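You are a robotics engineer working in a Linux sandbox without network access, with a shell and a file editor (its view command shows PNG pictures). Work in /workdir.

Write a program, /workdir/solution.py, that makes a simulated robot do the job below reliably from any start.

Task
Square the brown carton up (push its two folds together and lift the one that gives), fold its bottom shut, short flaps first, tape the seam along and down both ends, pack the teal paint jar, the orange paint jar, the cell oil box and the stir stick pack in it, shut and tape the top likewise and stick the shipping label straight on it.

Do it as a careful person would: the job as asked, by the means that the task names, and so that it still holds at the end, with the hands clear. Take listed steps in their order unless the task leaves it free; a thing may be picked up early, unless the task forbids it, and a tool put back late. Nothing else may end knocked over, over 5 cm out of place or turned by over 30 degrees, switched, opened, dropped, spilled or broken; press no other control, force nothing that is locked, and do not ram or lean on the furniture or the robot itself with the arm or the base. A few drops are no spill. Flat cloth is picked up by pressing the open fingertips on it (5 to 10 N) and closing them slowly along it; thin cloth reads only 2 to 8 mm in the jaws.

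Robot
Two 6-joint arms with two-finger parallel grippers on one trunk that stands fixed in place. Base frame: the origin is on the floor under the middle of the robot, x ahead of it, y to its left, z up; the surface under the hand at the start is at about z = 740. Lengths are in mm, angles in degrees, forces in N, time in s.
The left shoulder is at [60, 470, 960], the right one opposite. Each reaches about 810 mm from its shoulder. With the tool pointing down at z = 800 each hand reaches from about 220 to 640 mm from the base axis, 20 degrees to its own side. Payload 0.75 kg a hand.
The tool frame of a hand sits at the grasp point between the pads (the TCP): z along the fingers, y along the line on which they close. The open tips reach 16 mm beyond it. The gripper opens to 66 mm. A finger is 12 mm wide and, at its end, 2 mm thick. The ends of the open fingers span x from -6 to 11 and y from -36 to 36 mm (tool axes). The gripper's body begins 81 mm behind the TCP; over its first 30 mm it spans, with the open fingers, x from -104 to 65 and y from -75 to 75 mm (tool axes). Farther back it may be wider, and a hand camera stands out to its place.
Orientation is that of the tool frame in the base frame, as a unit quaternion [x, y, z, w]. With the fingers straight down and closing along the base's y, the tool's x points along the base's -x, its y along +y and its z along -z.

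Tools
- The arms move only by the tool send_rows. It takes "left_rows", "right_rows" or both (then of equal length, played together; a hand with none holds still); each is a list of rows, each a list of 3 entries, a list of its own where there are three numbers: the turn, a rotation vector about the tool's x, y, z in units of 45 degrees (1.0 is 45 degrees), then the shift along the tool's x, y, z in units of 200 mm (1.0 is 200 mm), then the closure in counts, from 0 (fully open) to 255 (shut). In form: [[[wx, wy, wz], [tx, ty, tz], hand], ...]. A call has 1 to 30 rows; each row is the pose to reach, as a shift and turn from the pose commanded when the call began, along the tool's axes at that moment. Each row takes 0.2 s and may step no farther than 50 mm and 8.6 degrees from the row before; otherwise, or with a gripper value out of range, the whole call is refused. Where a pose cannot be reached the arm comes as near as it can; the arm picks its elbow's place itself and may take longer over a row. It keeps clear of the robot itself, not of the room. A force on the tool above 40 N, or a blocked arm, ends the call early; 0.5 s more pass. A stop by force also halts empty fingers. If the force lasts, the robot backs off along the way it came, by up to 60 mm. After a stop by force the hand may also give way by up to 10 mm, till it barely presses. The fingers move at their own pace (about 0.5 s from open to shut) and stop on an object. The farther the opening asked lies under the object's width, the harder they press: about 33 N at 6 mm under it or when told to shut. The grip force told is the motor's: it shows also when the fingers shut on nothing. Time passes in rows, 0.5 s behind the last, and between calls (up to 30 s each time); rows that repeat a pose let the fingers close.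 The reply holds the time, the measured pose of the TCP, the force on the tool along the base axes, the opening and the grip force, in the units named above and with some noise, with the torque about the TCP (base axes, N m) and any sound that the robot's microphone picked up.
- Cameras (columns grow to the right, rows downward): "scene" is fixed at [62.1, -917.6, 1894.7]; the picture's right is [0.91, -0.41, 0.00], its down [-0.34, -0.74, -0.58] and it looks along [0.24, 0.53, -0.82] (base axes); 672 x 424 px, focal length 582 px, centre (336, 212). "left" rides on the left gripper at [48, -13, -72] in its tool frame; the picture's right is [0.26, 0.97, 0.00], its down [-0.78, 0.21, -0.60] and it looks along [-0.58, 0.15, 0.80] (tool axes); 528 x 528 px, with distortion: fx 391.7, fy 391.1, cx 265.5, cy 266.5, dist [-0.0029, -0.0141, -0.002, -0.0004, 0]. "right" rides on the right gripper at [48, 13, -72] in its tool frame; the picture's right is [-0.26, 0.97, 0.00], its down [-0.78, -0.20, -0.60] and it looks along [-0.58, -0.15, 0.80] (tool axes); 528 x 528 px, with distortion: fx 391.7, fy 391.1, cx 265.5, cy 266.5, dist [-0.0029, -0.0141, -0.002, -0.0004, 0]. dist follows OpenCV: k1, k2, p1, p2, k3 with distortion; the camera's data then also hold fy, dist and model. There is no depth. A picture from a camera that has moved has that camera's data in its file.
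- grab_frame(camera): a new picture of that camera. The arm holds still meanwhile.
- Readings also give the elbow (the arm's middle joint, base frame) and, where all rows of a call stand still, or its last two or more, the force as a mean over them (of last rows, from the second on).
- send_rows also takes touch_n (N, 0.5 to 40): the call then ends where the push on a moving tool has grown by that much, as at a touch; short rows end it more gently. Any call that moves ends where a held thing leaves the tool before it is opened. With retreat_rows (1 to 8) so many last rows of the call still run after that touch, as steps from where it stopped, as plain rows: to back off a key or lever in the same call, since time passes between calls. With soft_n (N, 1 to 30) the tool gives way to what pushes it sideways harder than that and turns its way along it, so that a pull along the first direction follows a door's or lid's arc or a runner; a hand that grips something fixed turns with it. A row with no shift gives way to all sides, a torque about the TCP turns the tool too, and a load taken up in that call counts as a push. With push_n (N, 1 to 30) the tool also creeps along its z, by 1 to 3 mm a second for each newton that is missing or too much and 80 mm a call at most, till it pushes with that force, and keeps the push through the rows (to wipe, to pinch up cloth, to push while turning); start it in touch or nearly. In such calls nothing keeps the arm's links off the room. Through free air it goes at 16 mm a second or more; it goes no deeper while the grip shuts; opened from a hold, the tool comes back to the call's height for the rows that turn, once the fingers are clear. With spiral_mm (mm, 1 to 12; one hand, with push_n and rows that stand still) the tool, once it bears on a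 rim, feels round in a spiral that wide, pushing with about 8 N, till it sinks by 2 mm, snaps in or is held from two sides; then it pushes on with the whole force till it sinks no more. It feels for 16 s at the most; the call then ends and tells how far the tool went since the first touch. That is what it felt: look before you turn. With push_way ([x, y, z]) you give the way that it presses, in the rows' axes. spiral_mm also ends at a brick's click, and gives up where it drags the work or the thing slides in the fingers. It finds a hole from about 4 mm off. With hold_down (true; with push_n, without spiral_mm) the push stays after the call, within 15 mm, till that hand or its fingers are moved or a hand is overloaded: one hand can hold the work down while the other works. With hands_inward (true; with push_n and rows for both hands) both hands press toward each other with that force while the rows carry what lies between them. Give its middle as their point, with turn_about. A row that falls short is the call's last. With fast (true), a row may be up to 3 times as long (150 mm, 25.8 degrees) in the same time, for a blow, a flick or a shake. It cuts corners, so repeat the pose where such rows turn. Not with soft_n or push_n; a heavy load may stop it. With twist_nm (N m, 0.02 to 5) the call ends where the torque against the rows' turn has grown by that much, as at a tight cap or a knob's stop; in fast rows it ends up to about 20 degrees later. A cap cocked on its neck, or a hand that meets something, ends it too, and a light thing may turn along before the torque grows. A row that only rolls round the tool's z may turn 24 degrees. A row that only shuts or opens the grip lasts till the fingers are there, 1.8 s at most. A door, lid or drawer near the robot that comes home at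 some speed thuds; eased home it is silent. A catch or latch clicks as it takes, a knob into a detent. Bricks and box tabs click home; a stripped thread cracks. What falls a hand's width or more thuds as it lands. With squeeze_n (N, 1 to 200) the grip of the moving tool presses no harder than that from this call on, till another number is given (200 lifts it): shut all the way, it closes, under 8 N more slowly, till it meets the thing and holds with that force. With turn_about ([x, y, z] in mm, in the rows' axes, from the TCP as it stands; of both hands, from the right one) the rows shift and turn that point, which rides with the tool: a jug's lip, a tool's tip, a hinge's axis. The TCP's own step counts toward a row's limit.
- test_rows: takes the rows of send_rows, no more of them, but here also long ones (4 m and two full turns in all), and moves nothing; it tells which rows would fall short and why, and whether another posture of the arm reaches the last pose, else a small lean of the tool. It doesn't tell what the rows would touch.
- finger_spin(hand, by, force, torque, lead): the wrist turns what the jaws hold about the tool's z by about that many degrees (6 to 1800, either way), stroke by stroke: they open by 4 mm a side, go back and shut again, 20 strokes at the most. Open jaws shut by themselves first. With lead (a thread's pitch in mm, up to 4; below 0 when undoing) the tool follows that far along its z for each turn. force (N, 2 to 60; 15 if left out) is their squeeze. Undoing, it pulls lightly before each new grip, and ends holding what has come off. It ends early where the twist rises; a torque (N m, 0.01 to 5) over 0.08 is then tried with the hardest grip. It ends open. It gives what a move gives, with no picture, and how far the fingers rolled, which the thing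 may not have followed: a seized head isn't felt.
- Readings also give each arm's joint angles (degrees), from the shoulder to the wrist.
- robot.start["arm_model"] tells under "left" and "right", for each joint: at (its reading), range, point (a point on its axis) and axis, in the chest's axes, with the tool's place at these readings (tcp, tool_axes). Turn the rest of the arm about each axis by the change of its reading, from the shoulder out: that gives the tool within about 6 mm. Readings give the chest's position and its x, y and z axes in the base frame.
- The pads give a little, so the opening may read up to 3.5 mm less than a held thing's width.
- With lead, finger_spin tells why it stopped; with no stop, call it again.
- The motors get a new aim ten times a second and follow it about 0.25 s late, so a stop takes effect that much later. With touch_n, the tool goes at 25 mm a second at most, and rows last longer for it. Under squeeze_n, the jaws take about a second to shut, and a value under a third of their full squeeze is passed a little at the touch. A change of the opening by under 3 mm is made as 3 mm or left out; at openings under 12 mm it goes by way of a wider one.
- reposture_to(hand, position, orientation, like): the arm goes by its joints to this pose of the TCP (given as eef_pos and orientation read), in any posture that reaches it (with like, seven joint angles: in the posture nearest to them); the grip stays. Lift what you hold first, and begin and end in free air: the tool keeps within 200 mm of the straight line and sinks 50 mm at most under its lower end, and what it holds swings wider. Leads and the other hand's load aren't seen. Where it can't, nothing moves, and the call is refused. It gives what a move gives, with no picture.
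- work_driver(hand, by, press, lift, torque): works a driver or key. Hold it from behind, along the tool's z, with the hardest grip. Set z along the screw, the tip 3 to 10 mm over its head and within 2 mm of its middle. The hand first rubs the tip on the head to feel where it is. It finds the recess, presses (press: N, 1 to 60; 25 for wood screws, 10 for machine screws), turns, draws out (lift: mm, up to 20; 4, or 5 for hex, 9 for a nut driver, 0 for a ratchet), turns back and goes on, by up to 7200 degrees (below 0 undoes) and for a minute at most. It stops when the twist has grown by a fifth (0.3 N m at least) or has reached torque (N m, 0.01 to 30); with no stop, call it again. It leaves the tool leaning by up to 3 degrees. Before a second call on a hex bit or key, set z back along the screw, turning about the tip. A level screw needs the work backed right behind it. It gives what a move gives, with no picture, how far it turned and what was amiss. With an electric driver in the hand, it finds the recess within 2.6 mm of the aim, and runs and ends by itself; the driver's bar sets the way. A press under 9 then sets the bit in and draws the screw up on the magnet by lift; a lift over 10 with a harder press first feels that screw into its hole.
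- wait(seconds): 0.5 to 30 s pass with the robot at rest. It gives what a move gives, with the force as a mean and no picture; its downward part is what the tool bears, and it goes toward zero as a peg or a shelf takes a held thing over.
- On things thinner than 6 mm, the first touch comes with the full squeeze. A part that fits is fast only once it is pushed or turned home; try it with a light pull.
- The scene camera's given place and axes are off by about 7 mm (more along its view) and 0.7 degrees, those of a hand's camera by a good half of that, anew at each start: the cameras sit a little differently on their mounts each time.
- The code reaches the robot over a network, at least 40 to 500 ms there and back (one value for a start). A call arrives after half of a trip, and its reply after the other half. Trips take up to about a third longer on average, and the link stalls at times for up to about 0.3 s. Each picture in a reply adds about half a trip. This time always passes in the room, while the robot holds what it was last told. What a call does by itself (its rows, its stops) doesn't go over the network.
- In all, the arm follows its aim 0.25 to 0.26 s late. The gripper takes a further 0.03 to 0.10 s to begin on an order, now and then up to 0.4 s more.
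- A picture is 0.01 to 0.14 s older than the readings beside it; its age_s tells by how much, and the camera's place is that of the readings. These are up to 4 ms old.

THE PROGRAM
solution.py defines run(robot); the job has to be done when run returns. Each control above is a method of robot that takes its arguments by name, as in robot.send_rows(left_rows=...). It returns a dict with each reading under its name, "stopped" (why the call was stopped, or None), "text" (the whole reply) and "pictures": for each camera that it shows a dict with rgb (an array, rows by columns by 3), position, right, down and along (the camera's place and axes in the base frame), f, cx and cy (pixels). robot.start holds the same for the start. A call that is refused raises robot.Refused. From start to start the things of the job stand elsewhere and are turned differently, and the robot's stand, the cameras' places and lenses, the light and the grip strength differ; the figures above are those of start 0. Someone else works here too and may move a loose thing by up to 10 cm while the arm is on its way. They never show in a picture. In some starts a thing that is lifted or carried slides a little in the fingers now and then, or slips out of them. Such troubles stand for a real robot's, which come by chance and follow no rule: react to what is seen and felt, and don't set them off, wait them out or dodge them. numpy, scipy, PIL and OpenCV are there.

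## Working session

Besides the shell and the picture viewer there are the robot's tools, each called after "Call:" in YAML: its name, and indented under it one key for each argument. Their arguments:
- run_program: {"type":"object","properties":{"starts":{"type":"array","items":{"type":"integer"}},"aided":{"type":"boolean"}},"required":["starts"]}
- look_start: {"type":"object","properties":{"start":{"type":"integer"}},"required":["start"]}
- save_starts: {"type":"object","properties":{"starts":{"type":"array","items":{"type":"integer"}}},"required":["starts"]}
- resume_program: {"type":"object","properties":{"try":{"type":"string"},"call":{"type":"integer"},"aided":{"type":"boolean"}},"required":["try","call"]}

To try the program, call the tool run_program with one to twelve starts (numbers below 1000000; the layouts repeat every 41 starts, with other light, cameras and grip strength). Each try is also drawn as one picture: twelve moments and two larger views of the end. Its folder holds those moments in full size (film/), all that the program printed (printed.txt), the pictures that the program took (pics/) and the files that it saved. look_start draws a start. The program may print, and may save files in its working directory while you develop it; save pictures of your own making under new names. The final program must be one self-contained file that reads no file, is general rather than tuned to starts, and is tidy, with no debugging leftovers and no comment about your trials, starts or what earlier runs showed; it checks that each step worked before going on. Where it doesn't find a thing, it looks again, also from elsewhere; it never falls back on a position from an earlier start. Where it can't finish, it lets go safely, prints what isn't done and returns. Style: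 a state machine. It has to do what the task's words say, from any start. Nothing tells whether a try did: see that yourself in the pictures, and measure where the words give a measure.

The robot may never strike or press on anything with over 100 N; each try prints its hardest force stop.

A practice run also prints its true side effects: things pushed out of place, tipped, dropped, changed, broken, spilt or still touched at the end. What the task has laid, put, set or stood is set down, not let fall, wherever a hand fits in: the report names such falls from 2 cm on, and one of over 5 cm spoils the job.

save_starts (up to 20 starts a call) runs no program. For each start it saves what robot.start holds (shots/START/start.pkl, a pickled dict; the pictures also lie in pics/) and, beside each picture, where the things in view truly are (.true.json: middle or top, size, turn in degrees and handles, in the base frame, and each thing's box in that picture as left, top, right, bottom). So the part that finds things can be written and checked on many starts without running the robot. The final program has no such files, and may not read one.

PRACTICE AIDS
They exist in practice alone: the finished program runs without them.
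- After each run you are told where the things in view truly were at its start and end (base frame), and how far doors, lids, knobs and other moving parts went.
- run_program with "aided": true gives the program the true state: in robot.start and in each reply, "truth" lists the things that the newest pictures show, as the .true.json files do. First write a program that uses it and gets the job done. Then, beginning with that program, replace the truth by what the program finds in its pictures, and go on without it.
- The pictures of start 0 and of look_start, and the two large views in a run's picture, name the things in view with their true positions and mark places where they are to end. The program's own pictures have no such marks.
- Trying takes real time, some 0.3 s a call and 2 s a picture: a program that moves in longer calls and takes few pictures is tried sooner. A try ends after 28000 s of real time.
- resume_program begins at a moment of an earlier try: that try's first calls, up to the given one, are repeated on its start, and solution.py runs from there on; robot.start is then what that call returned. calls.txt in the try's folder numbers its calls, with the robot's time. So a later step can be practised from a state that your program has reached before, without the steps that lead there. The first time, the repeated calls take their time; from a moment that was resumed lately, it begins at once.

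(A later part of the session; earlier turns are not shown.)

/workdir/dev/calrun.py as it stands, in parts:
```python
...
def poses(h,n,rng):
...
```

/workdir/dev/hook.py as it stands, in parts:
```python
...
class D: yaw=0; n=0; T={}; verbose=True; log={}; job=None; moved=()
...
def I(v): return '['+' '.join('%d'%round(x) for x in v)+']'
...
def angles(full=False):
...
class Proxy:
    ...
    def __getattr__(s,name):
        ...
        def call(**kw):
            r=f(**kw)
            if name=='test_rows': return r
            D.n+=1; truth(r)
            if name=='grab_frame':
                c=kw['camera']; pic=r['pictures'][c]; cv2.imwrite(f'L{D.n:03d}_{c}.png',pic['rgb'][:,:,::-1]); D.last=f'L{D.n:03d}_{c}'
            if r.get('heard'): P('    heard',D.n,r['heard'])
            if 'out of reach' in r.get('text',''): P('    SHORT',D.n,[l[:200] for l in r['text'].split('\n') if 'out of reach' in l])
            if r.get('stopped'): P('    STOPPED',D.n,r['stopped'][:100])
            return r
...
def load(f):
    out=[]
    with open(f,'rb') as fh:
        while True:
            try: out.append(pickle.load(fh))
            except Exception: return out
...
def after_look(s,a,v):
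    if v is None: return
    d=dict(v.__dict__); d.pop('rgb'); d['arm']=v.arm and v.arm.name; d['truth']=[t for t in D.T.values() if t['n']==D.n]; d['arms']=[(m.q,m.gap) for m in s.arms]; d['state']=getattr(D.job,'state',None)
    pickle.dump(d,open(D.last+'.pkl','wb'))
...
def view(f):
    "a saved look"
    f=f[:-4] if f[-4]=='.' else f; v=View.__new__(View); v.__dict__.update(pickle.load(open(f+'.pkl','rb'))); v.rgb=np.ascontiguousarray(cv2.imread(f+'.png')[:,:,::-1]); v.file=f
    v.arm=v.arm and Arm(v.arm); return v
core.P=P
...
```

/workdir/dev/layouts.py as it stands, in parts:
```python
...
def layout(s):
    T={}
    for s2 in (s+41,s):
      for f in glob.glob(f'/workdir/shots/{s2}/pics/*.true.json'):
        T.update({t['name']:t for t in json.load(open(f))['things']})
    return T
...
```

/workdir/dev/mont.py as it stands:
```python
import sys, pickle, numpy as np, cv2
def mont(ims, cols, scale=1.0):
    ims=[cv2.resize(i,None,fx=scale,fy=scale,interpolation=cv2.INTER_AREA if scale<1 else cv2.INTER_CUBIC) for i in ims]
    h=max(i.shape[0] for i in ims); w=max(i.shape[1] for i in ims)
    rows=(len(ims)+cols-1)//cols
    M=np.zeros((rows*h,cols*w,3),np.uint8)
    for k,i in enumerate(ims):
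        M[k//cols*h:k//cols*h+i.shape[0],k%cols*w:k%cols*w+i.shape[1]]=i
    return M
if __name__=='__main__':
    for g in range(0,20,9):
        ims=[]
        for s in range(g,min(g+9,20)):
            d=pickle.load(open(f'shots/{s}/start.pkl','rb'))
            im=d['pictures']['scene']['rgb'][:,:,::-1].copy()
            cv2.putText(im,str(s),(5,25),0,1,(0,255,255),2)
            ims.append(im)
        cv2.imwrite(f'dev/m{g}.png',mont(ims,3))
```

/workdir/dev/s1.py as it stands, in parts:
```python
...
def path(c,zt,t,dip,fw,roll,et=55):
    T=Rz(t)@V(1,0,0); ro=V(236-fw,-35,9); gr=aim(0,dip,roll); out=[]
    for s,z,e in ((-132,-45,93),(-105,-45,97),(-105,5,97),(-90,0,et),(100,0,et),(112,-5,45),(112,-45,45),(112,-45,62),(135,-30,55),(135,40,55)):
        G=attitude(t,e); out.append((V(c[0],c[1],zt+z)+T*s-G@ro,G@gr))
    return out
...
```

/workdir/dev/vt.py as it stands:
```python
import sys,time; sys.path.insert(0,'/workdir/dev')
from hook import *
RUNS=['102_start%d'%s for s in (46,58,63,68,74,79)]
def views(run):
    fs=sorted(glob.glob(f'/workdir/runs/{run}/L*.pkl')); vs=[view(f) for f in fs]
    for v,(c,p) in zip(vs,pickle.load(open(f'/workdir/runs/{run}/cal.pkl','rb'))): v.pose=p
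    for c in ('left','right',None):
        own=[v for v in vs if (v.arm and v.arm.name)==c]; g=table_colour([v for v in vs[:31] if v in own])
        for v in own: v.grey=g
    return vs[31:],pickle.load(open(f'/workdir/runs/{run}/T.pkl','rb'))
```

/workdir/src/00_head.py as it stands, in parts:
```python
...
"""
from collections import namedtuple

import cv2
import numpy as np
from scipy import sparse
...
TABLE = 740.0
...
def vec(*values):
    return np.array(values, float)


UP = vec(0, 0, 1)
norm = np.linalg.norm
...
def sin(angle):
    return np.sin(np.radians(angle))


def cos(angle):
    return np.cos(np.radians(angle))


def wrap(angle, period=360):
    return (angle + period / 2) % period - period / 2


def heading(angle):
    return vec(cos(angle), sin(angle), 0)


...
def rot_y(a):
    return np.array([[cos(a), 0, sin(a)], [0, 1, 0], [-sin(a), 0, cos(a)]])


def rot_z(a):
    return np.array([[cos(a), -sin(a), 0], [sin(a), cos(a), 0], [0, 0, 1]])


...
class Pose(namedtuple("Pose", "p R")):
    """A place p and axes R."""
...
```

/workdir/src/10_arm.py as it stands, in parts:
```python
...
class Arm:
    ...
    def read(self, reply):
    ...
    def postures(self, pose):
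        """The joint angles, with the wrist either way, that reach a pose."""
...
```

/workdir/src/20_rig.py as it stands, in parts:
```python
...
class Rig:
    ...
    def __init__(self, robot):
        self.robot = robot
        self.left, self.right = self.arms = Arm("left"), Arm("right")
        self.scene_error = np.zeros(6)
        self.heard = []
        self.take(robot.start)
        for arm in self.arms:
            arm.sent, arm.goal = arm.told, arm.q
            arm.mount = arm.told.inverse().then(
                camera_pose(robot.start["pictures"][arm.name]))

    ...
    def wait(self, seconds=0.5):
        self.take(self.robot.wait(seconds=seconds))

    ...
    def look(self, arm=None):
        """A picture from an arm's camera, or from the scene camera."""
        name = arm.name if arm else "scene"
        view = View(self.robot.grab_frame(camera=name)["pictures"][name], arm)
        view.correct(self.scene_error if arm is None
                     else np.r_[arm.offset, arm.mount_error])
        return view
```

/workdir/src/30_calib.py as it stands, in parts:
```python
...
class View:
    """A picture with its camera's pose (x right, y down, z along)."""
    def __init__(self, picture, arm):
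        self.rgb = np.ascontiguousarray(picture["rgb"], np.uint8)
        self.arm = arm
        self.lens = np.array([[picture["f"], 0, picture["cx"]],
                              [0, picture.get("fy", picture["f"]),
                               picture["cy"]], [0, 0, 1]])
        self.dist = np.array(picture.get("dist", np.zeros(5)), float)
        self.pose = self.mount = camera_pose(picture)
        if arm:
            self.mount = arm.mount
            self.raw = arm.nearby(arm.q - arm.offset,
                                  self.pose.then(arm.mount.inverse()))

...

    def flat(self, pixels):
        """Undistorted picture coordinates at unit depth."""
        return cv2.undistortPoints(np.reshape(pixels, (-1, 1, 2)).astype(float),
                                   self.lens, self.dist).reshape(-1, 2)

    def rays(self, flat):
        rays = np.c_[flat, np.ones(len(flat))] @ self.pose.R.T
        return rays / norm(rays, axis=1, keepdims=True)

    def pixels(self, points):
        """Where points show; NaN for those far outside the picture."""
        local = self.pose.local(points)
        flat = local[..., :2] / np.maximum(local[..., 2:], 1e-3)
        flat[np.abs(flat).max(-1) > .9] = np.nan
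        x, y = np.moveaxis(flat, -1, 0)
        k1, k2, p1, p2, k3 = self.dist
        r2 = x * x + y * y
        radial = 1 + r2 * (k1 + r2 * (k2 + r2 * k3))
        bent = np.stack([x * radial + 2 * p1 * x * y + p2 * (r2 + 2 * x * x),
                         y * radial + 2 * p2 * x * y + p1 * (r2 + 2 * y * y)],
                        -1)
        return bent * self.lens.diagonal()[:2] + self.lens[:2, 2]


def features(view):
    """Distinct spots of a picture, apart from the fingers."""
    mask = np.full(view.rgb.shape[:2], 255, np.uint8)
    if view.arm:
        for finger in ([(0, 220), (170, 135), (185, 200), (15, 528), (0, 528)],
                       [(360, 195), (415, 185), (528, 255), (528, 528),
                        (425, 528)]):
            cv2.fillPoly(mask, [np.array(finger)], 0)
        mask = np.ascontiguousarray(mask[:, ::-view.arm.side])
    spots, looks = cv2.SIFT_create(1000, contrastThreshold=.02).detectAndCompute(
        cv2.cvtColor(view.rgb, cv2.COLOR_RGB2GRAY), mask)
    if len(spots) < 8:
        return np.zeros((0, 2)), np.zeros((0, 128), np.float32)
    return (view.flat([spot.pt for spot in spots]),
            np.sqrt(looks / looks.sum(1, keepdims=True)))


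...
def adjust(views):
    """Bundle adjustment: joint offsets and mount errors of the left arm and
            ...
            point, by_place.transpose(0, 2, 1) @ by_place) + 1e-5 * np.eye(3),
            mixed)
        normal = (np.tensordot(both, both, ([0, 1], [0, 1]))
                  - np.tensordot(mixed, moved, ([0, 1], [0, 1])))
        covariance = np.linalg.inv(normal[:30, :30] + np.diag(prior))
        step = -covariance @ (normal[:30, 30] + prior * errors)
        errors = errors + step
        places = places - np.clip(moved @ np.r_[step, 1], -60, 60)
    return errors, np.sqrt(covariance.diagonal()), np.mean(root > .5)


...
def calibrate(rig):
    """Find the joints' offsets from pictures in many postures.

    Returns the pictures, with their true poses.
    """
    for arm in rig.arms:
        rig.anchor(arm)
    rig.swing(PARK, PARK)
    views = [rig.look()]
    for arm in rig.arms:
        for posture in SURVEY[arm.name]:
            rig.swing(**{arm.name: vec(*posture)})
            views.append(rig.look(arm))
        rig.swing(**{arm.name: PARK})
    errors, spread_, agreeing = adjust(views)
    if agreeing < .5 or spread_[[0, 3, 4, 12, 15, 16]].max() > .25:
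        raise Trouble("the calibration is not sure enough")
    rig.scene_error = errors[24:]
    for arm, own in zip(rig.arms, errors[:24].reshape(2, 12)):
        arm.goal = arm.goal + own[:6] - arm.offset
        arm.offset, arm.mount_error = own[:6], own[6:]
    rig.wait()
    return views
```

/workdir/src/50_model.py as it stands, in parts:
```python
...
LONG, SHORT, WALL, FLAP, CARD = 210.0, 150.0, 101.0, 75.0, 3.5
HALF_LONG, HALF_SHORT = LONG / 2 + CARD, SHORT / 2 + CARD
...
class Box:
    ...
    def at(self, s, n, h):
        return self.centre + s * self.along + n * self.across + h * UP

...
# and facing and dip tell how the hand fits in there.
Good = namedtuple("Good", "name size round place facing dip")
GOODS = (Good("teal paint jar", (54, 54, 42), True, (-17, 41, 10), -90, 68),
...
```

View /tmp/m.png

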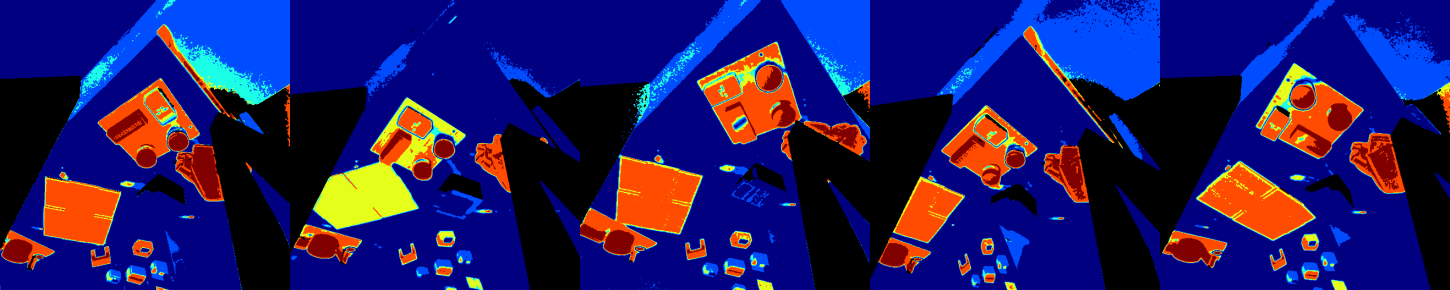

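```bash
cd /workdir && python3 - <<'EOF'
s=open('src/30_calib.py').read()
s=s.replace('''        self.rgb = np.ascontiguousarray(picture["rgb"], np.uint8)
        self.arm = arm
''','''        self.arm = arm
''').replace('''        self.dist = np.array(picture.get("dist", np.zeros(5)), float)
''','''        self.rgb = cv2.undistort(
            np.ascontiguousarray(picture["rgb"], np.uint8), self.lens,
            np.array(picture.get("dist", np.zeros(5)), float))
        self.grey = None                # how this camera shows the table
''')
i=s.index("    def flat(self"); k=s.index("    def rays(self")
s=s[:i]+'''    def flat(self, pixels):
        """Picture coordinates at unit depth."""
        return (np.array(pixels) - self.lens[:2, 2]) / self.lens.diagonal()[:2]

'''+s[k:]
i=s.index("    def pixels(self"); k=s.index("def features")
s=s[:i]+'''    def pixels(self, points):
        local = self.pose.local(points) @ self.lens.T
        return np.where(local[..., 2:] > 10,
                        local[..., :2] / np.maximum(local[..., 2:], 10), -1e4)


'''+s[k:]
s=s.replace('''    """Find the joints' offsets from pictures in many postures.

    Returns the pictures, with their true poses.
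    """''','''    """Find the joints' offsets and the cameras' colour casts from pictures in
    many postures."""''').replace('''    rig.wait()
    return views''','''    rig.greys = {arm: table_colour([view for view in views if view.arm is arm])
                 for arm in (None, *rig.arms)}
    rig.wait()''')
open('src/30_calib.py','w').write(s)
s=open('src/20_rig.py').read()
s=s.replace("        self.heard = []\n","        self.greys = {}\n        self.heard = []\n").replace("        return view\n","        view.grey = self.greys.get(arm)\n        return view\n")
open('src/20_rig.py','w').write(s)
s=open('dev/hook.py').read()
s=s.replace("    v.arm=v.arm and Arm(v.arm); return v","    if hasattr(v,'dist'): v.rgb=cv2.undistort(v.rgb,v.lens,v.dist)\n    v.arm=v.arm and Arm(v.arm); return v")
s=s.replace("cv2.imwrite(f'L{D.n:03d}_{c}.png',pic['rgb'][:,:,::-1]); ","").replace("    d=dict(v.__dict__); d.pop('rgb');","    cv2.imwrite(D.last+'.png',v.rgb[:,:,::-1]); d=dict(v.__dict__); d.pop('rgb');")
open('dev/hook.py','w').write(s)
s=open('src/00_head.py').read()
s=s.replace("from collections import namedtuple\n","from collections import namedtuple\nfrom functools import lru_cache\nfrom itertools import product\n")
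open('src/00_head.py','w').write(s)
EOF
cat > src/40_vision.py <<'EOF'
# ---------------------------------------------------------------- seeing

# A colour is a hue, its tolerance, and the least saturation.
BROWN, TAPE, RED = (33, 14, .27), (32, 12, .62), (2, 12, .4)
TEAL, ORANGE = (204, 22, .38), (22, 11, .55)
PURPLE, YELLOW = (268, 30, .2), (53, 11, .35)
WHITE = None

# parts(*values) gives the corners of convex parts, about the thing's middle on
# the table. It is found at x, y, yaw and these values.
Shape = namedtuple("Shape", "colour parts")
Fit = namedtuple("Fit", "quality values")


def grid(height, step):
    """Points over the part of the table that matters."""
    x, y = np.mgrid[160:780:step, -900:500:step]
    return np.stack([x, y, np.full(x.shape, TABLE + height)], -1)


def sample(image, pixels, outside=0):
    where = np.clip(pixels, -9, 9999).astype(np.float32)
    return cv2.remap(image, where.reshape(len(where), -1, 2), None,
                     cv2.INTER_LINEAR, borderValue=outside
                     ).reshape(pixels.shape[:-1] + image.shape[2:])


def table_colour(views):
    """The colour in which a camera shows the grey table."""
    places = grid(0, 12)[12:39, 15:92]
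    colours = np.vstack([sample(view.rgb, view.pixels(places)).reshape(-1, 3)
                         for view in views]).astype(float)
    colours = colours[colours.min(1) > .5 * np.percentile(colours.min(1), 97)]
    blueness = colours[:, 2] / colours[:, 0]
    return np.median(colours[blueness > np.percentile(blueness, 40)], axis=0)


@lru_cache(64)
def likeness(view, colour):
    """Where a picture has a colour, from 0 to 1, and where it is so dark that
    it may show the robot."""
    hue, saturation, value = cv2.split(cv2.cvtColor(cv2.GaussianBlur(
        (view.rgb / view.grey).astype(np.float32), (0, 0), .9),
        cv2.COLOR_RGB2HSV))
    if colour is WHITE:
        like = np.clip(1.1 * value * (1 - saturation) - .55, 0, 1)
        return (cv2.morphologyEx(like, cv2.MORPH_CLOSE, np.ones((7, 7))),
                (value < .15).astype(np.float32))
    like = (np.clip(.5 + (colour[1] - np.abs(wrap(hue - colour[0]))) / 6, 0, 1)
            * np.clip(.5 + (saturation - colour[2]) / .18, 0, 1)
            * np.clip(value * saturation / .04 - 1.5, 0, 1))
    return like, ((value < .42) & (like < .5)).astype(np.float32)


def placed(shape, values):
    pose = Pose(vec(*values[:2], TABLE), rot_z(values[2]))
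    return [pose.at(part) for part in shape.parts(*values[3:])]


def outline(view, parts):
    """Points on the parts' common outline in a picture, each as weights of all
    their corners, and the outward normals there."""
    corners = view.pixels(np.vstack(parts))
    size = view.rgb.shape[1::-1]
    basis = np.eye(len(corners))
    weights, normals, hulls = [], [], []
    for own in np.split(np.arange(len(corners)),
                        np.cumsum([len(part) for part in parts])[:-1]):
        ring = own[cv2.convexHull(corners[own].astype(np.float32),
                                  returnPoints=False).ravel()]
        sides = corners[np.roll(ring, -1)] - corners[ring]
        lengths = norm(sides, axis=1) + 1e-9
        outward = sides[:, ::-1] * (1, -1) / lengths[:, None]
        side, share = np.divmod(np.interp(
            np.arange(2, min(lengths.sum(), 6000), 5),
            np.r_[0, lengths.cumsum()], np.arange(len(ring) + 1)), 1)
        side = side.astype(int)
        weights.append(basis[ring[side]] * (1 - share[:, None])
                       + basis[np.roll(ring, -1)[side]] * share[:, None])
        normals.append(outward[side])
        hulls.append((outward, (outward * corners[ring]).sum(1)))
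    weights, normals = np.vstack(weights), np.vstack(normals)
    beside = weights @ corners + 4 * normals
    keep = ((beside > 4) & (beside + 5 < size)).all(1) & (corners.min() > -1e4)
    for outward, offsets in hulls:
        keep &= (beside @ outward.T > offsets).any(1)
    return weights[keep], normals[keep]


def edges(view, shape, values, reach):
    """For the points of a shape's outline that are not hidden: how far out its
    colour ends within reach (NaN if not), in mm; that distance's rates of
    change with the values; and the pixels per mm."""
    parts = placed(shape, values)
    weights, normals = outline(view, parts)
    if not len(weights):
        return np.zeros((0, len(values) + 2))
    points = weights @ np.vstack(parts)
    pixels = view.pixels(points)
    zoom = view.lens[0, 0] / view.pose.local(points)[:, 2]
    rates = np.transpose([
        ((view.pixels(weights @ np.vstack(placed(shape, values + step)))
          - pixels) * normals).sum(1) / zoom / .1
        for step in .1 * np.eye(len(values))])
    far = int(min(reach * zoom.max(), 90)) + 2
    like, dark = (sample(image, pixels[:, None] + normals[:, None]
                         * np.arange(-far - 4, far + 5)[:, None], outside)
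                  for image, outside in zip(likeness(view, shape.colour), (0, 1)))
    fall = (like[:, 2:-6] - like[:, 6:-2]) * (dark[:, 8:] < .5)
    offsets = np.arange(-far, far + 1) / zoom[:, None]
    rated = fall * (fall > .3) * (1 - (offsets / (reach + 2 / zoom[:, None])) ** 2)
    near = np.abs(np.arange(2 * far + 1) - rated.argmax(1)[:, None]) <= 3
    mass = np.maximum(fall, 0) ** 2 * near + 1e-12
    found = np.where(rated.max(1) > 0, (mass * offsets).sum(1) / mass.sum(1),
                     np.nan)
    return np.c_[found, rates, zoom][dark[:, [far, far + 8]].max(1) < .5]


def fit(shape, guess, views, reach=30):
    """Fit a shape's outline to pictures. The quality is the share of the
    outline that then lies on an edge; 0 if that does not fix its place."""
    values = np.array(guess, float)
    prior = vec(60, 60, 25, *[5] * (len(values) - 3)) ** -2
    for span in np.geomspace(reach, 3, 7):
        table = np.vstack([edges(view, shape, values, span) for view in views])
        seen = table[~np.isnan(table[:, 0])]
        found, rates, zoom = seen[:, 0], seen[:, 1:-1], seen[:, -1]
        step = np.zeros(len(values))
        for scale in (span, span / 2, span / 3):
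            weight = .1 / (1 + zoom ** -2) / (
                1 + ((found - rates @ step) / scale) ** 2) ** 2
            normal = rates.T * weight @ rates + np.diag(prior)
            step = np.linalg.solve(normal, rates.T * weight @ found
                                   - prior * (values - guess))
        values += step
    sure = np.linalg.inv(normal).diagonal()[:2].max() < 4
    return Fit(sure * np.sum(np.abs(found - rates @ step) < 2 + 1 / zoom)
               / (len(table) + 8), values)


def from_above(views, colour, places):
    """How much the pictures agree that places have a colour."""
    total, count = np.zeros((2,) + places.shape[:-1], np.float32)
    for view in views:
        like, dark = likeness(view, colour)
        pixels = view.pixels(places)
        total += sample(like, pixels)
        count += 1 - sample(dark, pixels, 1)
    return total / np.maximum(count, 1)


def search(shape, views, *values, period=180, allowed=None, step=4):
    """The best fit of a shape anywhere, or where allowed(places) says."""
    height = np.vstack(shape.parts(*values))[:, 2].max()
    places = grid(height, step)
    plan = from_above(views, shape.colour, places)
    half = int(norm(np.vstack(shape.parts(*values))[:, :2], axis=1).max()
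               / step) + 5
    yaws, scores = np.arange(0, period, 8), []
    for yaw in yaws:
        mask = np.zeros((2 * half + 1,) * 2, np.float32)
        for part in placed(shape, (0, 0, yaw, *values)):
            cv2.fillConvexPoly(mask, cv2.convexHull(
                np.rint(part[:, 1::-1] / step + half).astype(np.int32)), 1)
        rim = cv2.dilate(mask, np.ones((9, 9))) - mask
        scores.append(cv2.filter2D(plan, -1, mask / mask.sum() - rim / rim.sum(),
                                   borderType=cv2.BORDER_CONSTANT))
    best = np.max(scores, 0) * (allowed(places) if allowed else 1)
    fits = []
    for _ in range(3):
        cell = np.unravel_index(best.argmax(), best.shape)
        guess = *places[cell][:2], yaws[np.argmax(scores, 0)[cell]], *values
        if best[cell] > .15:
            found = fit(shape, guess, views, 20)
            fits.append((found.quality + best[cell], found))
        best[norm(places - places[cell], axis=-1) < 40] = 0
    return max(fits, key=lambda entry: entry[0], default=(0, Fit(0, None)))[1]


EOF
cat >> src/50_model.py <<'EOF'
def cuboid(length, width, low, high):
    return np.array(list(product((-length / 2, length / 2),
                                 (-width / 2, width / 2), (low, high))))


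def drum(diameter, low, high):
    return np.array([diameter / 2 * heading(angle) + z * UP
                     for angle in range(0, 360, 15) for z in (low, high)])


def good_shape(good, foot):
    length, width, height = good.size
    parts = ([drum(50, 0, 31), drum(width, 31, height)] if good.round
             else [cuboid(length, width, 0, height)])
    return Shape(good.colour, lambda: [part + foot * UP for part in parts])


def lying_tube(skew):
    rise = SHORT * vec(cos(skew), 0, sin(skew))
    base = cuboid(LONG + 5, WALL + 2 * FLAP, 0, 7) - (SHORT / 2, 0, 0)
    return [np.vstack([base, base + rise])]


def box_shape(top, shorts_up):
    """The standing carton; its values are its skew and its long flaps' angles."""
    def flap(az, half, width, angle, hinge):
        plate = cuboid(CARD, width, 0, FLAP) @ rot_y(-angle).T
        return (plate + (half + CARD / 2, 0, top - TABLE - hinge)) @ rot_z(az).T

    def parts(skew, near, far):
        return [part + np.outer(part[:, 1], (sin(skew), cos(skew) - 1, 0))
                for part in [cuboid(2 * HALF_LONG, 2 * HALF_SHORT, 1, top - TABLE - 5),
                             flap(90, SHORT / 2, LONG, near, 3),
                             flap(-90, SHORT / 2, LONG, far, 3)]
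                + [flap(az, LONG / 2, SHORT - 4, 0, 7)
                   for az in (0, 180) if shorts_up]]

    return Shape(BROWN, parts)


FLAT = Shape(BROWN, lambda: lying_tube(2))
LYING = Shape(BROWN, lying_tube)
BOARD = Shape(BROWN, lambda: [cuboid(200, 190, 0, 8)])
LABEL = Shape(WHITE, lambda: [cuboid(114, 76, 74.5, 75)])
GUN = Shape(RED, lambda: [cuboid(125, 22, 20, 54),
                          drum(76, 65, 66) + (134, 25, 0)])


EOF
python3 - <<'EOF'
s=open('src/50_model.py').read()
i=s.index("Good = named"); k=s.index("def cuboid")
s=s[:i]+'''Good = namedtuple("Good", "name colour size round place facing dip")
GOODS = (
    Good("teal paint jar", TEAL, (54, 54, 42), True, (-17, 41, 10), -90, 68),
    Good("orange paint jar", ORANGE, (54, 54, 42), True, (-17, -25, 10), 90, 68),
    Good("cell oil box", PURPLE, (75, 40, 36), False, (43, 22, 7), -90, 67),
    Good("stir stick pack", YELLOW, (105, 40, 26), False, (-8, 7, 49), -90, 80))


'''+s[k:]
open('src/50_model.py','w').write(s)
EOF
cat >> dev/vt.py <<'EOF'
def draw(v,shape,vals,im=None):
    im=v.rgb[:,:,::-1].copy() if im is None else im; parts=placed(shape,vals); w,n=outline(v,parts)
    for p in v.pixels(w@np.vstack(parts)): cv2.circle(im,tuple(np.rint(p*8).astype(int).tolist()),8,(0,255,0),-1,cv2.LINE_AA,3)
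    return im
if __name__=='__main__':
  for r in RUNS:
    vs,T=views(r); t0=time.time(); R=[]
    t=T['inside']; c=vec(*t['top'])+rot_z(t['yaw'])@vec(75,44.5,0); R.append(('flat',search(FLAT,vs),c,t['yaw'],180))
    t=T['order board']; R.append(('board',search(BOARD,vs),t['centre'],t['yaw'],180))
    t=T['shipping label']; R.append(('label',search(LABEL,vs),t['centre'],t['yaw']+90,180))
    t=T['red tape gun']; R.append(('gun',search(GUN,vs,period=360),t['handles'][0],t['yaw'],360))
    for g in GOODS: t=T[g.name]; R.append((g.name[:4],search(good_shape(g,8),vs,period=1 if g.round else 180),t['centre'],t['yaw']+90*('oil' in g.name),.01 if g.round else 180))
    print(r[-2:],'%.0fs'%(time.time()-t0),*[f"{n} {f.quality:.2f}"+(I([*(f.values[:2]-c[:2]),wrap(f.values[2]-y,p)]) if f.quality else '') for n,f,c,y,p in R])
EOF
python3 dev/vt.py
```

```text
46 3s flat 0.67[3 -3 0] board 0.79[6 -1 -1] label 0.80[4 -3 -1] gun 0.00 teal 0.64[5 -2 0] oran 0.00 cell 0.60[9 0 -1] stir 0.00
58 2s flat 0.61[-1 0 -1] board 0.51[0 -698 -85] label 0.77[-3 -3 1] gun 0.46[-6 -6 3] teal 0.00 oran 0.64[-3 -6 0] cell 0.86[1 -4 0] stir 0.91[1 -2 0]
63 2s flat 0.68[-7 1 0] board 0.79[-3 -1 0] label 0.71[-7 0 0] gun 0.52[-12 -2 2] teal 0.70[-4 1 0] oran 0.62[-5 0 0] cell 0.76[-2 -2 3] stir 0.00
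68 2s flat 0.75[-1 -3 1] board 0.75[0 -1 0] label 0.88[0 0 0] gun 0.00 teal 0.00 oran 0.00 cell 0.71[1 -2 2] stir 0.89[0 1 0]
74 2s flat 0.71[-1 -3 -1] board 0.84[-5 -3 0] label 0.77[-5 -3 0] gun 0.61[-13 -7 2] teal 0.74[-6 0 0] oran 0.70[-5 0 0] cell 0.00 stir 0.00
79 2s flat 0.65[2 -1 1] board 0.60[6 -2 0] label 0.73[7 -6 -1] gun 0.57[-2 -7 2] teal 0.00 oran 0.72[3 -3 0] cell 0.00 stir 0.83[7 0 0]
```

```bash
cd /workdir && sed -i 's/    return errors, np.sqrt(covariance.diagonal()), np.mean(root > .5)/    return errors, np.sqrt(covariance.diagonal()), np.mean(root > .5), places/; s/errors, spread_, agreeing = adjust/errors, spread_, agreeing, places = adjust/' src/30_calib.py && sed -i 's/weight = .1 \/ (1 + zoom/weight = .3 \/ (1 + zoom/; s/.max() < 4$/.max() < 6/' src/40_vision.py && cat > /tmp/t.py <<'EOF'
import sys; sys.path.insert(0,'dev')
from vt import *
np.set_printoptions(precision=1)
for r in RUNS:
    fs=sorted(glob.glob(f'/workdir/runs/{r}/L*.pkl'))[:31]; vs=[view(f) for f in fs]
    e,sd,ag,pl=adjust(vs); pickle.dump((e,pl),open(f'/tmp/{r}.pkl','wb'))
    p=pl[(abs(pl[:,2]-740)<20)&(pl[:,0]>230)&(pl[:,0]<900)]; A=np.c_[np.ones(len(p)),(p[:,:2]-(400,-200))/100]
    h=np.histogram(p[:,2],np.arange(730,758,2))[0]
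    print(r[-2:],'%.2f'%ag,h,e[[0,1,2,12,13,14]])
EOF
python3 /tmp/t.py; python3 dev/vt.py; grep -h -A1 "chest position" start0/*.txt 2>/dev/null | head -3; python3 -c "
import pickle
for s in (46,58,22,33): r=pickle.load(open(f'shots/{s}/start.pkl','rb')); print(r['chest position'],r['chest axes'][0], [round(x) for x in r['arm_model']['left']['joints'][0]['point']] if 'joints' in r['arm_model']['left'] else list(r['arm_model']['left'])[:3])"
```

```text
46 0.85 [ 2  4  4 30 61 23 13 19 27 18 19 14  8] [ 1.3 -0.   0.1 -0.5  0.   0.1]
58 0.86 [ 1  4 17 43 39 23 20 34 20 16 17  8 14] [-0.4  0.2  0.2 -1.1  0.2  0.3]
63 0.86 [ 1  3 10 41 44 20 18 20 10 15 11  7  6] [ 0.2  0.4 -0.1 -1.2  0.2  0.1]
68 0.87 [ 0  1  1  1 11 91 39 23 22 43 26 18 18] [-0.9 -0.  -0.3  0.2  0.2 -0.6]
74 0.86 [ 1  1  3  8 30 49 19 13 22 17 15 18  5] [ 0.7  0.4 -0.3 -0.   0.1 -0.1]
79 0.84 [ 1  1  3  2  8 34 58 24 18 25 39 27 13] [-0.4 -0.3 -0.2  0.2 -0.3  0.2]
46 3s flat 0.67[3 -3 0] board 0.79[6 -1 -1] label 0.80[4 -3 -1] gun 0.40[-3 2 0] teal 0.63[5 -2 0] oran 0.71[3 0 0] cell 0.60[9 0 -1] stir 0.75[8 0 -4]
58 3s flat 0.61[-1 0 -1] board 0.51[0 -698 -85] label 0.76[-3 -3 1] gun 0.46[-6 -6 3] teal 0.59[1 -3 0] oran 0.60[-3 -6 0] cell 0.87[0 -4 0] stir 0.91[1 -2 0]
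63 3s flat 0.68[-7 1 0] board 0.79[-3 -1 0] label 0.71[-7 0 0] gun 0.52[-12 -2 2] teal 0.68[-4 1 0] oran 0.62[-5 0 0] cell 0.75[-2 -2 3] stir 0.67[-3 -3 0]
68 2s flat 0.75[-1 -3 1] board 0.75[0 -1 0] label 0.88[1 0 0] gun 0.53[-4 -6 2] teal 0.58[-1 -2 0] oran 0.68[-3 -2 0] cell 0.71[1 -2 2] stir 0.89[0 1 0]
74 2s flat 0.71[-1 -3 -1] board 0.84[-5 -3 0] label 0.77[-5 -3 0] gun 0.61[-13 -7 2] teal 0.75[-6 0 0] oran 0.73[-5 -1 0] cell 0.85[-7 0 -1] stir 0.75[-6 -2 1]
79 2s flat 0.65[2 -1 1] board 0.60[6 -2 0] label 0.73[7 -6 -1] gun 0.57[-2 -7 2] teal 0.56[5 -4 0] oran 0.72[3 -3 0] cell 0.65[6 -2 0] stir 0.83[7 0 0]
[-0.2, -0.0, 960.1] [1.0, 0.0, 0.0] ['at', 'range', 'point']
[-0.1, 0.1, 960.0] [1.0, 0.0, 0.0] ['at', 'range', 'point']
[-0.1, -0.0, 960.0] [1.0, 0.0, 0.0] ['at', 'range', 'point']
[-0.1, -0.1, 959.9] [1.0, 0.0, 0.0] ['at', 'range', 'point']
```

```bash
cd /workdir && cat > /tmp/t.py <<'EOF'
import sys; sys.path.insert(0,'dev')
from vt import *
from mont import mont
G2=Shape(RED,lambda a,b,c,d,e,f,g:[cuboid(125+3*a,22+b,20-c,54+c),drum(76+3*d,65+g,66+g)+(134+3*e,25+f,0)])
F2=Shape(BROWN,lambda a,b,c:[np.vstack([cuboid(215+a,251+b,0,7+c)-(75,0,0),cuboid(215+a,251+b,0,7+c)+(75,0,5)])])
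ims=[]
for r in RUNS:
    vs,T=views(r); t=T['red tape gun']; f=search(GUN,vs,period=360); g=fit(G2,[*f.values,0,0,0,0,0,0,0],vs,15); g=fit(G2,g.values,vs,8)
    h=search(FLAT,vs); h2=fit(F2,[*h.values,0,0,0],vs,15)
    print('%.2f'%g.quality,g.values[:3]-[*t['handles'][0][:2],t['yaw']],g.values[3:],'%.2f'%h2.quality,h2.values[3:])
    if r in RUNS[:2]:
        for v,s,x,c in ((vs[2],GUN,f.values,vec(*t['centre'])),(vs[3],FLAT,h.values,vec(*h.values[:2],745))):
            p=v.pixels(c); ims.append(cv2.getRectSubPix(draw(v,s,x),(340,340),tuple(p.tolist())))
cv2.imwrite('/tmp/m.png',mont(ims,4,1))
EOF
python3 /tmp/t.py
```

```text
0.84 [ 6.1 -1.9 -0. ] [ 1.3 -3.3 -3.8 -1.4 -3.2  1.3 -5.9] 0.83 [-7.9 -0.6 -1. ]
0.91 [2.5 0.7 0.2] [ 1.3 -4.3 -4.4 -1.4 -3.5  1.9 -4.9] 0.86 [-9.6 -0.3 -6. ]
0.94 [-1.8  0.2 -0.3] [ 0.9 -4.3 -2.9 -1.4 -3.5  1.8 -4.9] 0.84 [-6.3 -0.9 -2.8]
0.92 [ 5.6 -1.1  0.6] [ 1.5 -3.5 -3.4 -1.5 -3.6  3.6 -1.3] 0.80 [-6.   2.9  2.8]
0.90 [-3.9 -0.1  0.3] [ 1.2 -4.3 -2.8 -1.3 -3.6  3.1 -2.1] 0.90 [-11.4  -2.2  -1.3]
0.92 [ 5.3 -2.7 -0.3] [ 1.  -4.8 -3.3 -1.4 -3.8  3.4 -1.6] 0.86 [-6.8 -1.7 -1.1]
```

View /tmp/m.png

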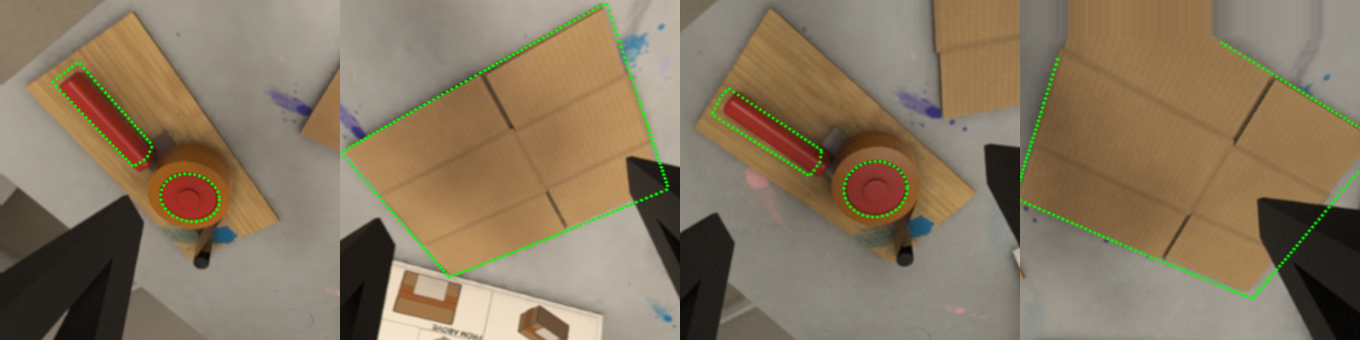

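```bash
cd /workdir && python3 - <<'EOF'
s=open('src/50_model.py').read()
s=s.replace('''    base = cuboid(LONG + 5, WALL + 2 * FLAP, 0, 7) - (SHORT / 2, 0, 0)
    return [np.vstack([base, base + rise])]''','''    return [np.vstack([base, base + rise]) - (SHORT / 2, 0, 0)
            for base in (cuboid(LONG + 3 + 4 * sin(skew), WALL, 0, 6),
                         cuboid(LONG - 5 + 12 * sin(skew), WALL + 2 * FLAP, 0, 6))]''')
s=s.replace('''[cuboid(125, 22, 20, 54),
                          drum(76, 65, 66) + (134, 25, 0)])''','''[cuboid(128, 18, 23, 51) + (3, 0, 0),
                          drum(72, 62, 63) + (126, 27, 0)])''')
open('src/50_model.py','w').write(s)
EOF
cat > /tmp/t.py <<'EOF'
import sys; sys.path.insert(0,'dev')
from vt import *
from layouts import layout
import json
rows=[]
for s in range(41):
    vs=[]
    for s2 in (s,s+41):
        try: r=pickle.load(open(f'shots/{s2}/start.pkl','rb'))
        except: continue
        v=View(r['pictures']['scene'],None); v.grey=table_colour([v]); vs.append(v)
    pl=grid(0,3); G=np.zeros(pl.shape[:2]); N=G.copy()
    for v in vs:
        h=sample(cv2.cvtColor(cv2.GaussianBlur((v.rgb/v.grey).astype(np.float32),(0,0),.9),cv2.COLOR_RGB2HSV),v.pixels(pl)); G+=(h[...,1]<.1)&(h[...,2]>.65); N+=h[...,2]>0
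    g=G>0; near=[pl[np.argmax(np.convolve(g[:,j],np.ones(4),'valid')>3.5),0,0] for j in range(100,400) if g[:,j].sum()>10]
    left=[pl[0,np.flatnonzero(np.convolve(g[i],np.ones(4),'same')>3.5)[-1],1] for i in range(60,160) if np.convolve(g[i],np.ones(4),'same').max()>3.5]
    T=layout(s); t=T['brown carton inside']; c=vec(*t['top'])+rot_z(t['yaw'])@vec(75,44.5,0); l=T.get('shipping label')
    j=T['teal paint jar']; b=vec(*j['centre'])-rot_z(j['yaw'])@vec(-50,55,0)
    rows.append(dict(s=s,e=float(np.percentile(near,15)),l=float(np.percentile(left,70)),flat=[c[0],c[1],t['yaw']],board=[b[0],b[1],j['yaw']],label=l and [*l['centre'][:2],l['yaw']+90]))
    print(s,'e%d l%d'%(rows[-1]['e'],rows[-1]['l']),I(rows[-1]['flat']),I([*b[:2],wrap(j['yaw'],90)]),l and I(rows[-1]['label']),end=' | ' if s%2==0 else '\n')
json.dump(rows,open('dev/sites.json','w'))
EOF
python3 /tmp/t.py
```

```text
0 e223 l486 [366 -337 -83] [383 32 -4] [558 -1 -21] | 1 e214 l213 [381 -266 -88] [377 92 5] [580 50 -25]
2 e163 l264 [410 -296 -72] [370 69 -23] [581 -27 -26] | 3 e169 l495 [408 -275 -100] [440 71 -8] [611 68 -3]
4 e262 l480 [404 -277 -97] [408 80 -19] [606 105 -1] | 5 e217 l438 [496 -381 -59] [385 77 -6] [564 -69 10]
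6 e226 l450 [389 -220 -75] [369 174 0] [546 136 8] | 7 e196 l372 [397 -163 -87] [384 209 -1] [576 122 -1]
8 e160 l312 [386 -265 -86] [374 134 -9] [554 53 0] | 9 e223 l453 [431 -322 -62] [375 15 3] [548 16 8]
10 e220 l387 [377 -172 -103] [379 167 -3] [546 94 -15] | 11 e223 l483 [378 -205 -94] [365 123 0] [554 53 0]
12 e220 l396 [351 -300 -88] [343 8 -7] [544 -8 17] | 13 e172 l192 [439 -258 -119] [399 67 5] [603 102 -20]
14 e163 l213 [404 -262 -87] [376 82 16] [565 31 -13] | 15 e232 l357 [366 -200 -90] [377 133 -18] [570 107 15]
16 e184 l495 [482 -226 -79] [419 113 -14] [603 58 -6] | 17 e205 l495 [418 -310 -112] [385 10 11] [582 -40 21]
18 e268 l495 [457 -279 -98] [433 96 -9] [593 88 -1] | 19 e217 l339 [437 -285 -57] [362 75 -2] [569 5 13]
20 e277 l450 [408 -355 -92] [405 -19 20] [614 -68 31] | 21 e226 l300 [365 -223 -71] [351 156 -16] [565 13 -32]
22 e247 l318 [443 -315 -62] [372 173 -17] [575 5 16] | 23 e220 l285 [400 -292 -90] [382 121 3] [554 3 0]
24 e223 l405 [421 -370 -54] [373 64 -9] [552 -142 -8] | 25 e244 l258 [407 -323 -110] [375 54 7] [562 7 0]
26 e226 l324 [355 -327 -96] [369 84 -8] [542 1 1] | 27 e223 l231 [375 -431 -77] [378 -24 2] [553 -119 -8]
28 e217 l396 [464 -199 -88] [425 146 -13] [621 131 7] | 29 e277 l354 [436 -204 -79] [416 127 -4] [583 100 -18]
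30 e301 l180 [535 -273 -103] [450 63 -3] [614 79 11] | 31 e235 l30 [377 -410 -96] [357 -81 -18] [577 -29 -2]
32 e226 l327 [456 -191 -84] [387 114 2] [580 117 -7] | 33 e223 l273 [511 -270 1] [364 95 14] [578 -34 -11]
34 e235 l384 [398 -392 -101] [388 -86 3] [558 -95 -8] | 35 e235 l354 [365 -255 -96] [353 187 -10] [534 11 -12]
36 e208 l495 [449 -147 -55] [365 213 8] [580 149 -22] | 37 e235 l321 [400 -292 -90] [378 171 8] [554 3 0]
38 e268 l495 [398 -316 -95] [423 -13 1] [620 -70 35] | 39 e229 l495 [396 -305 -74] [368 170 19] [584 -3 37]
40 e235 l495 [373 -235 -70] [381 101 -4] [562 58 -10] | 
```

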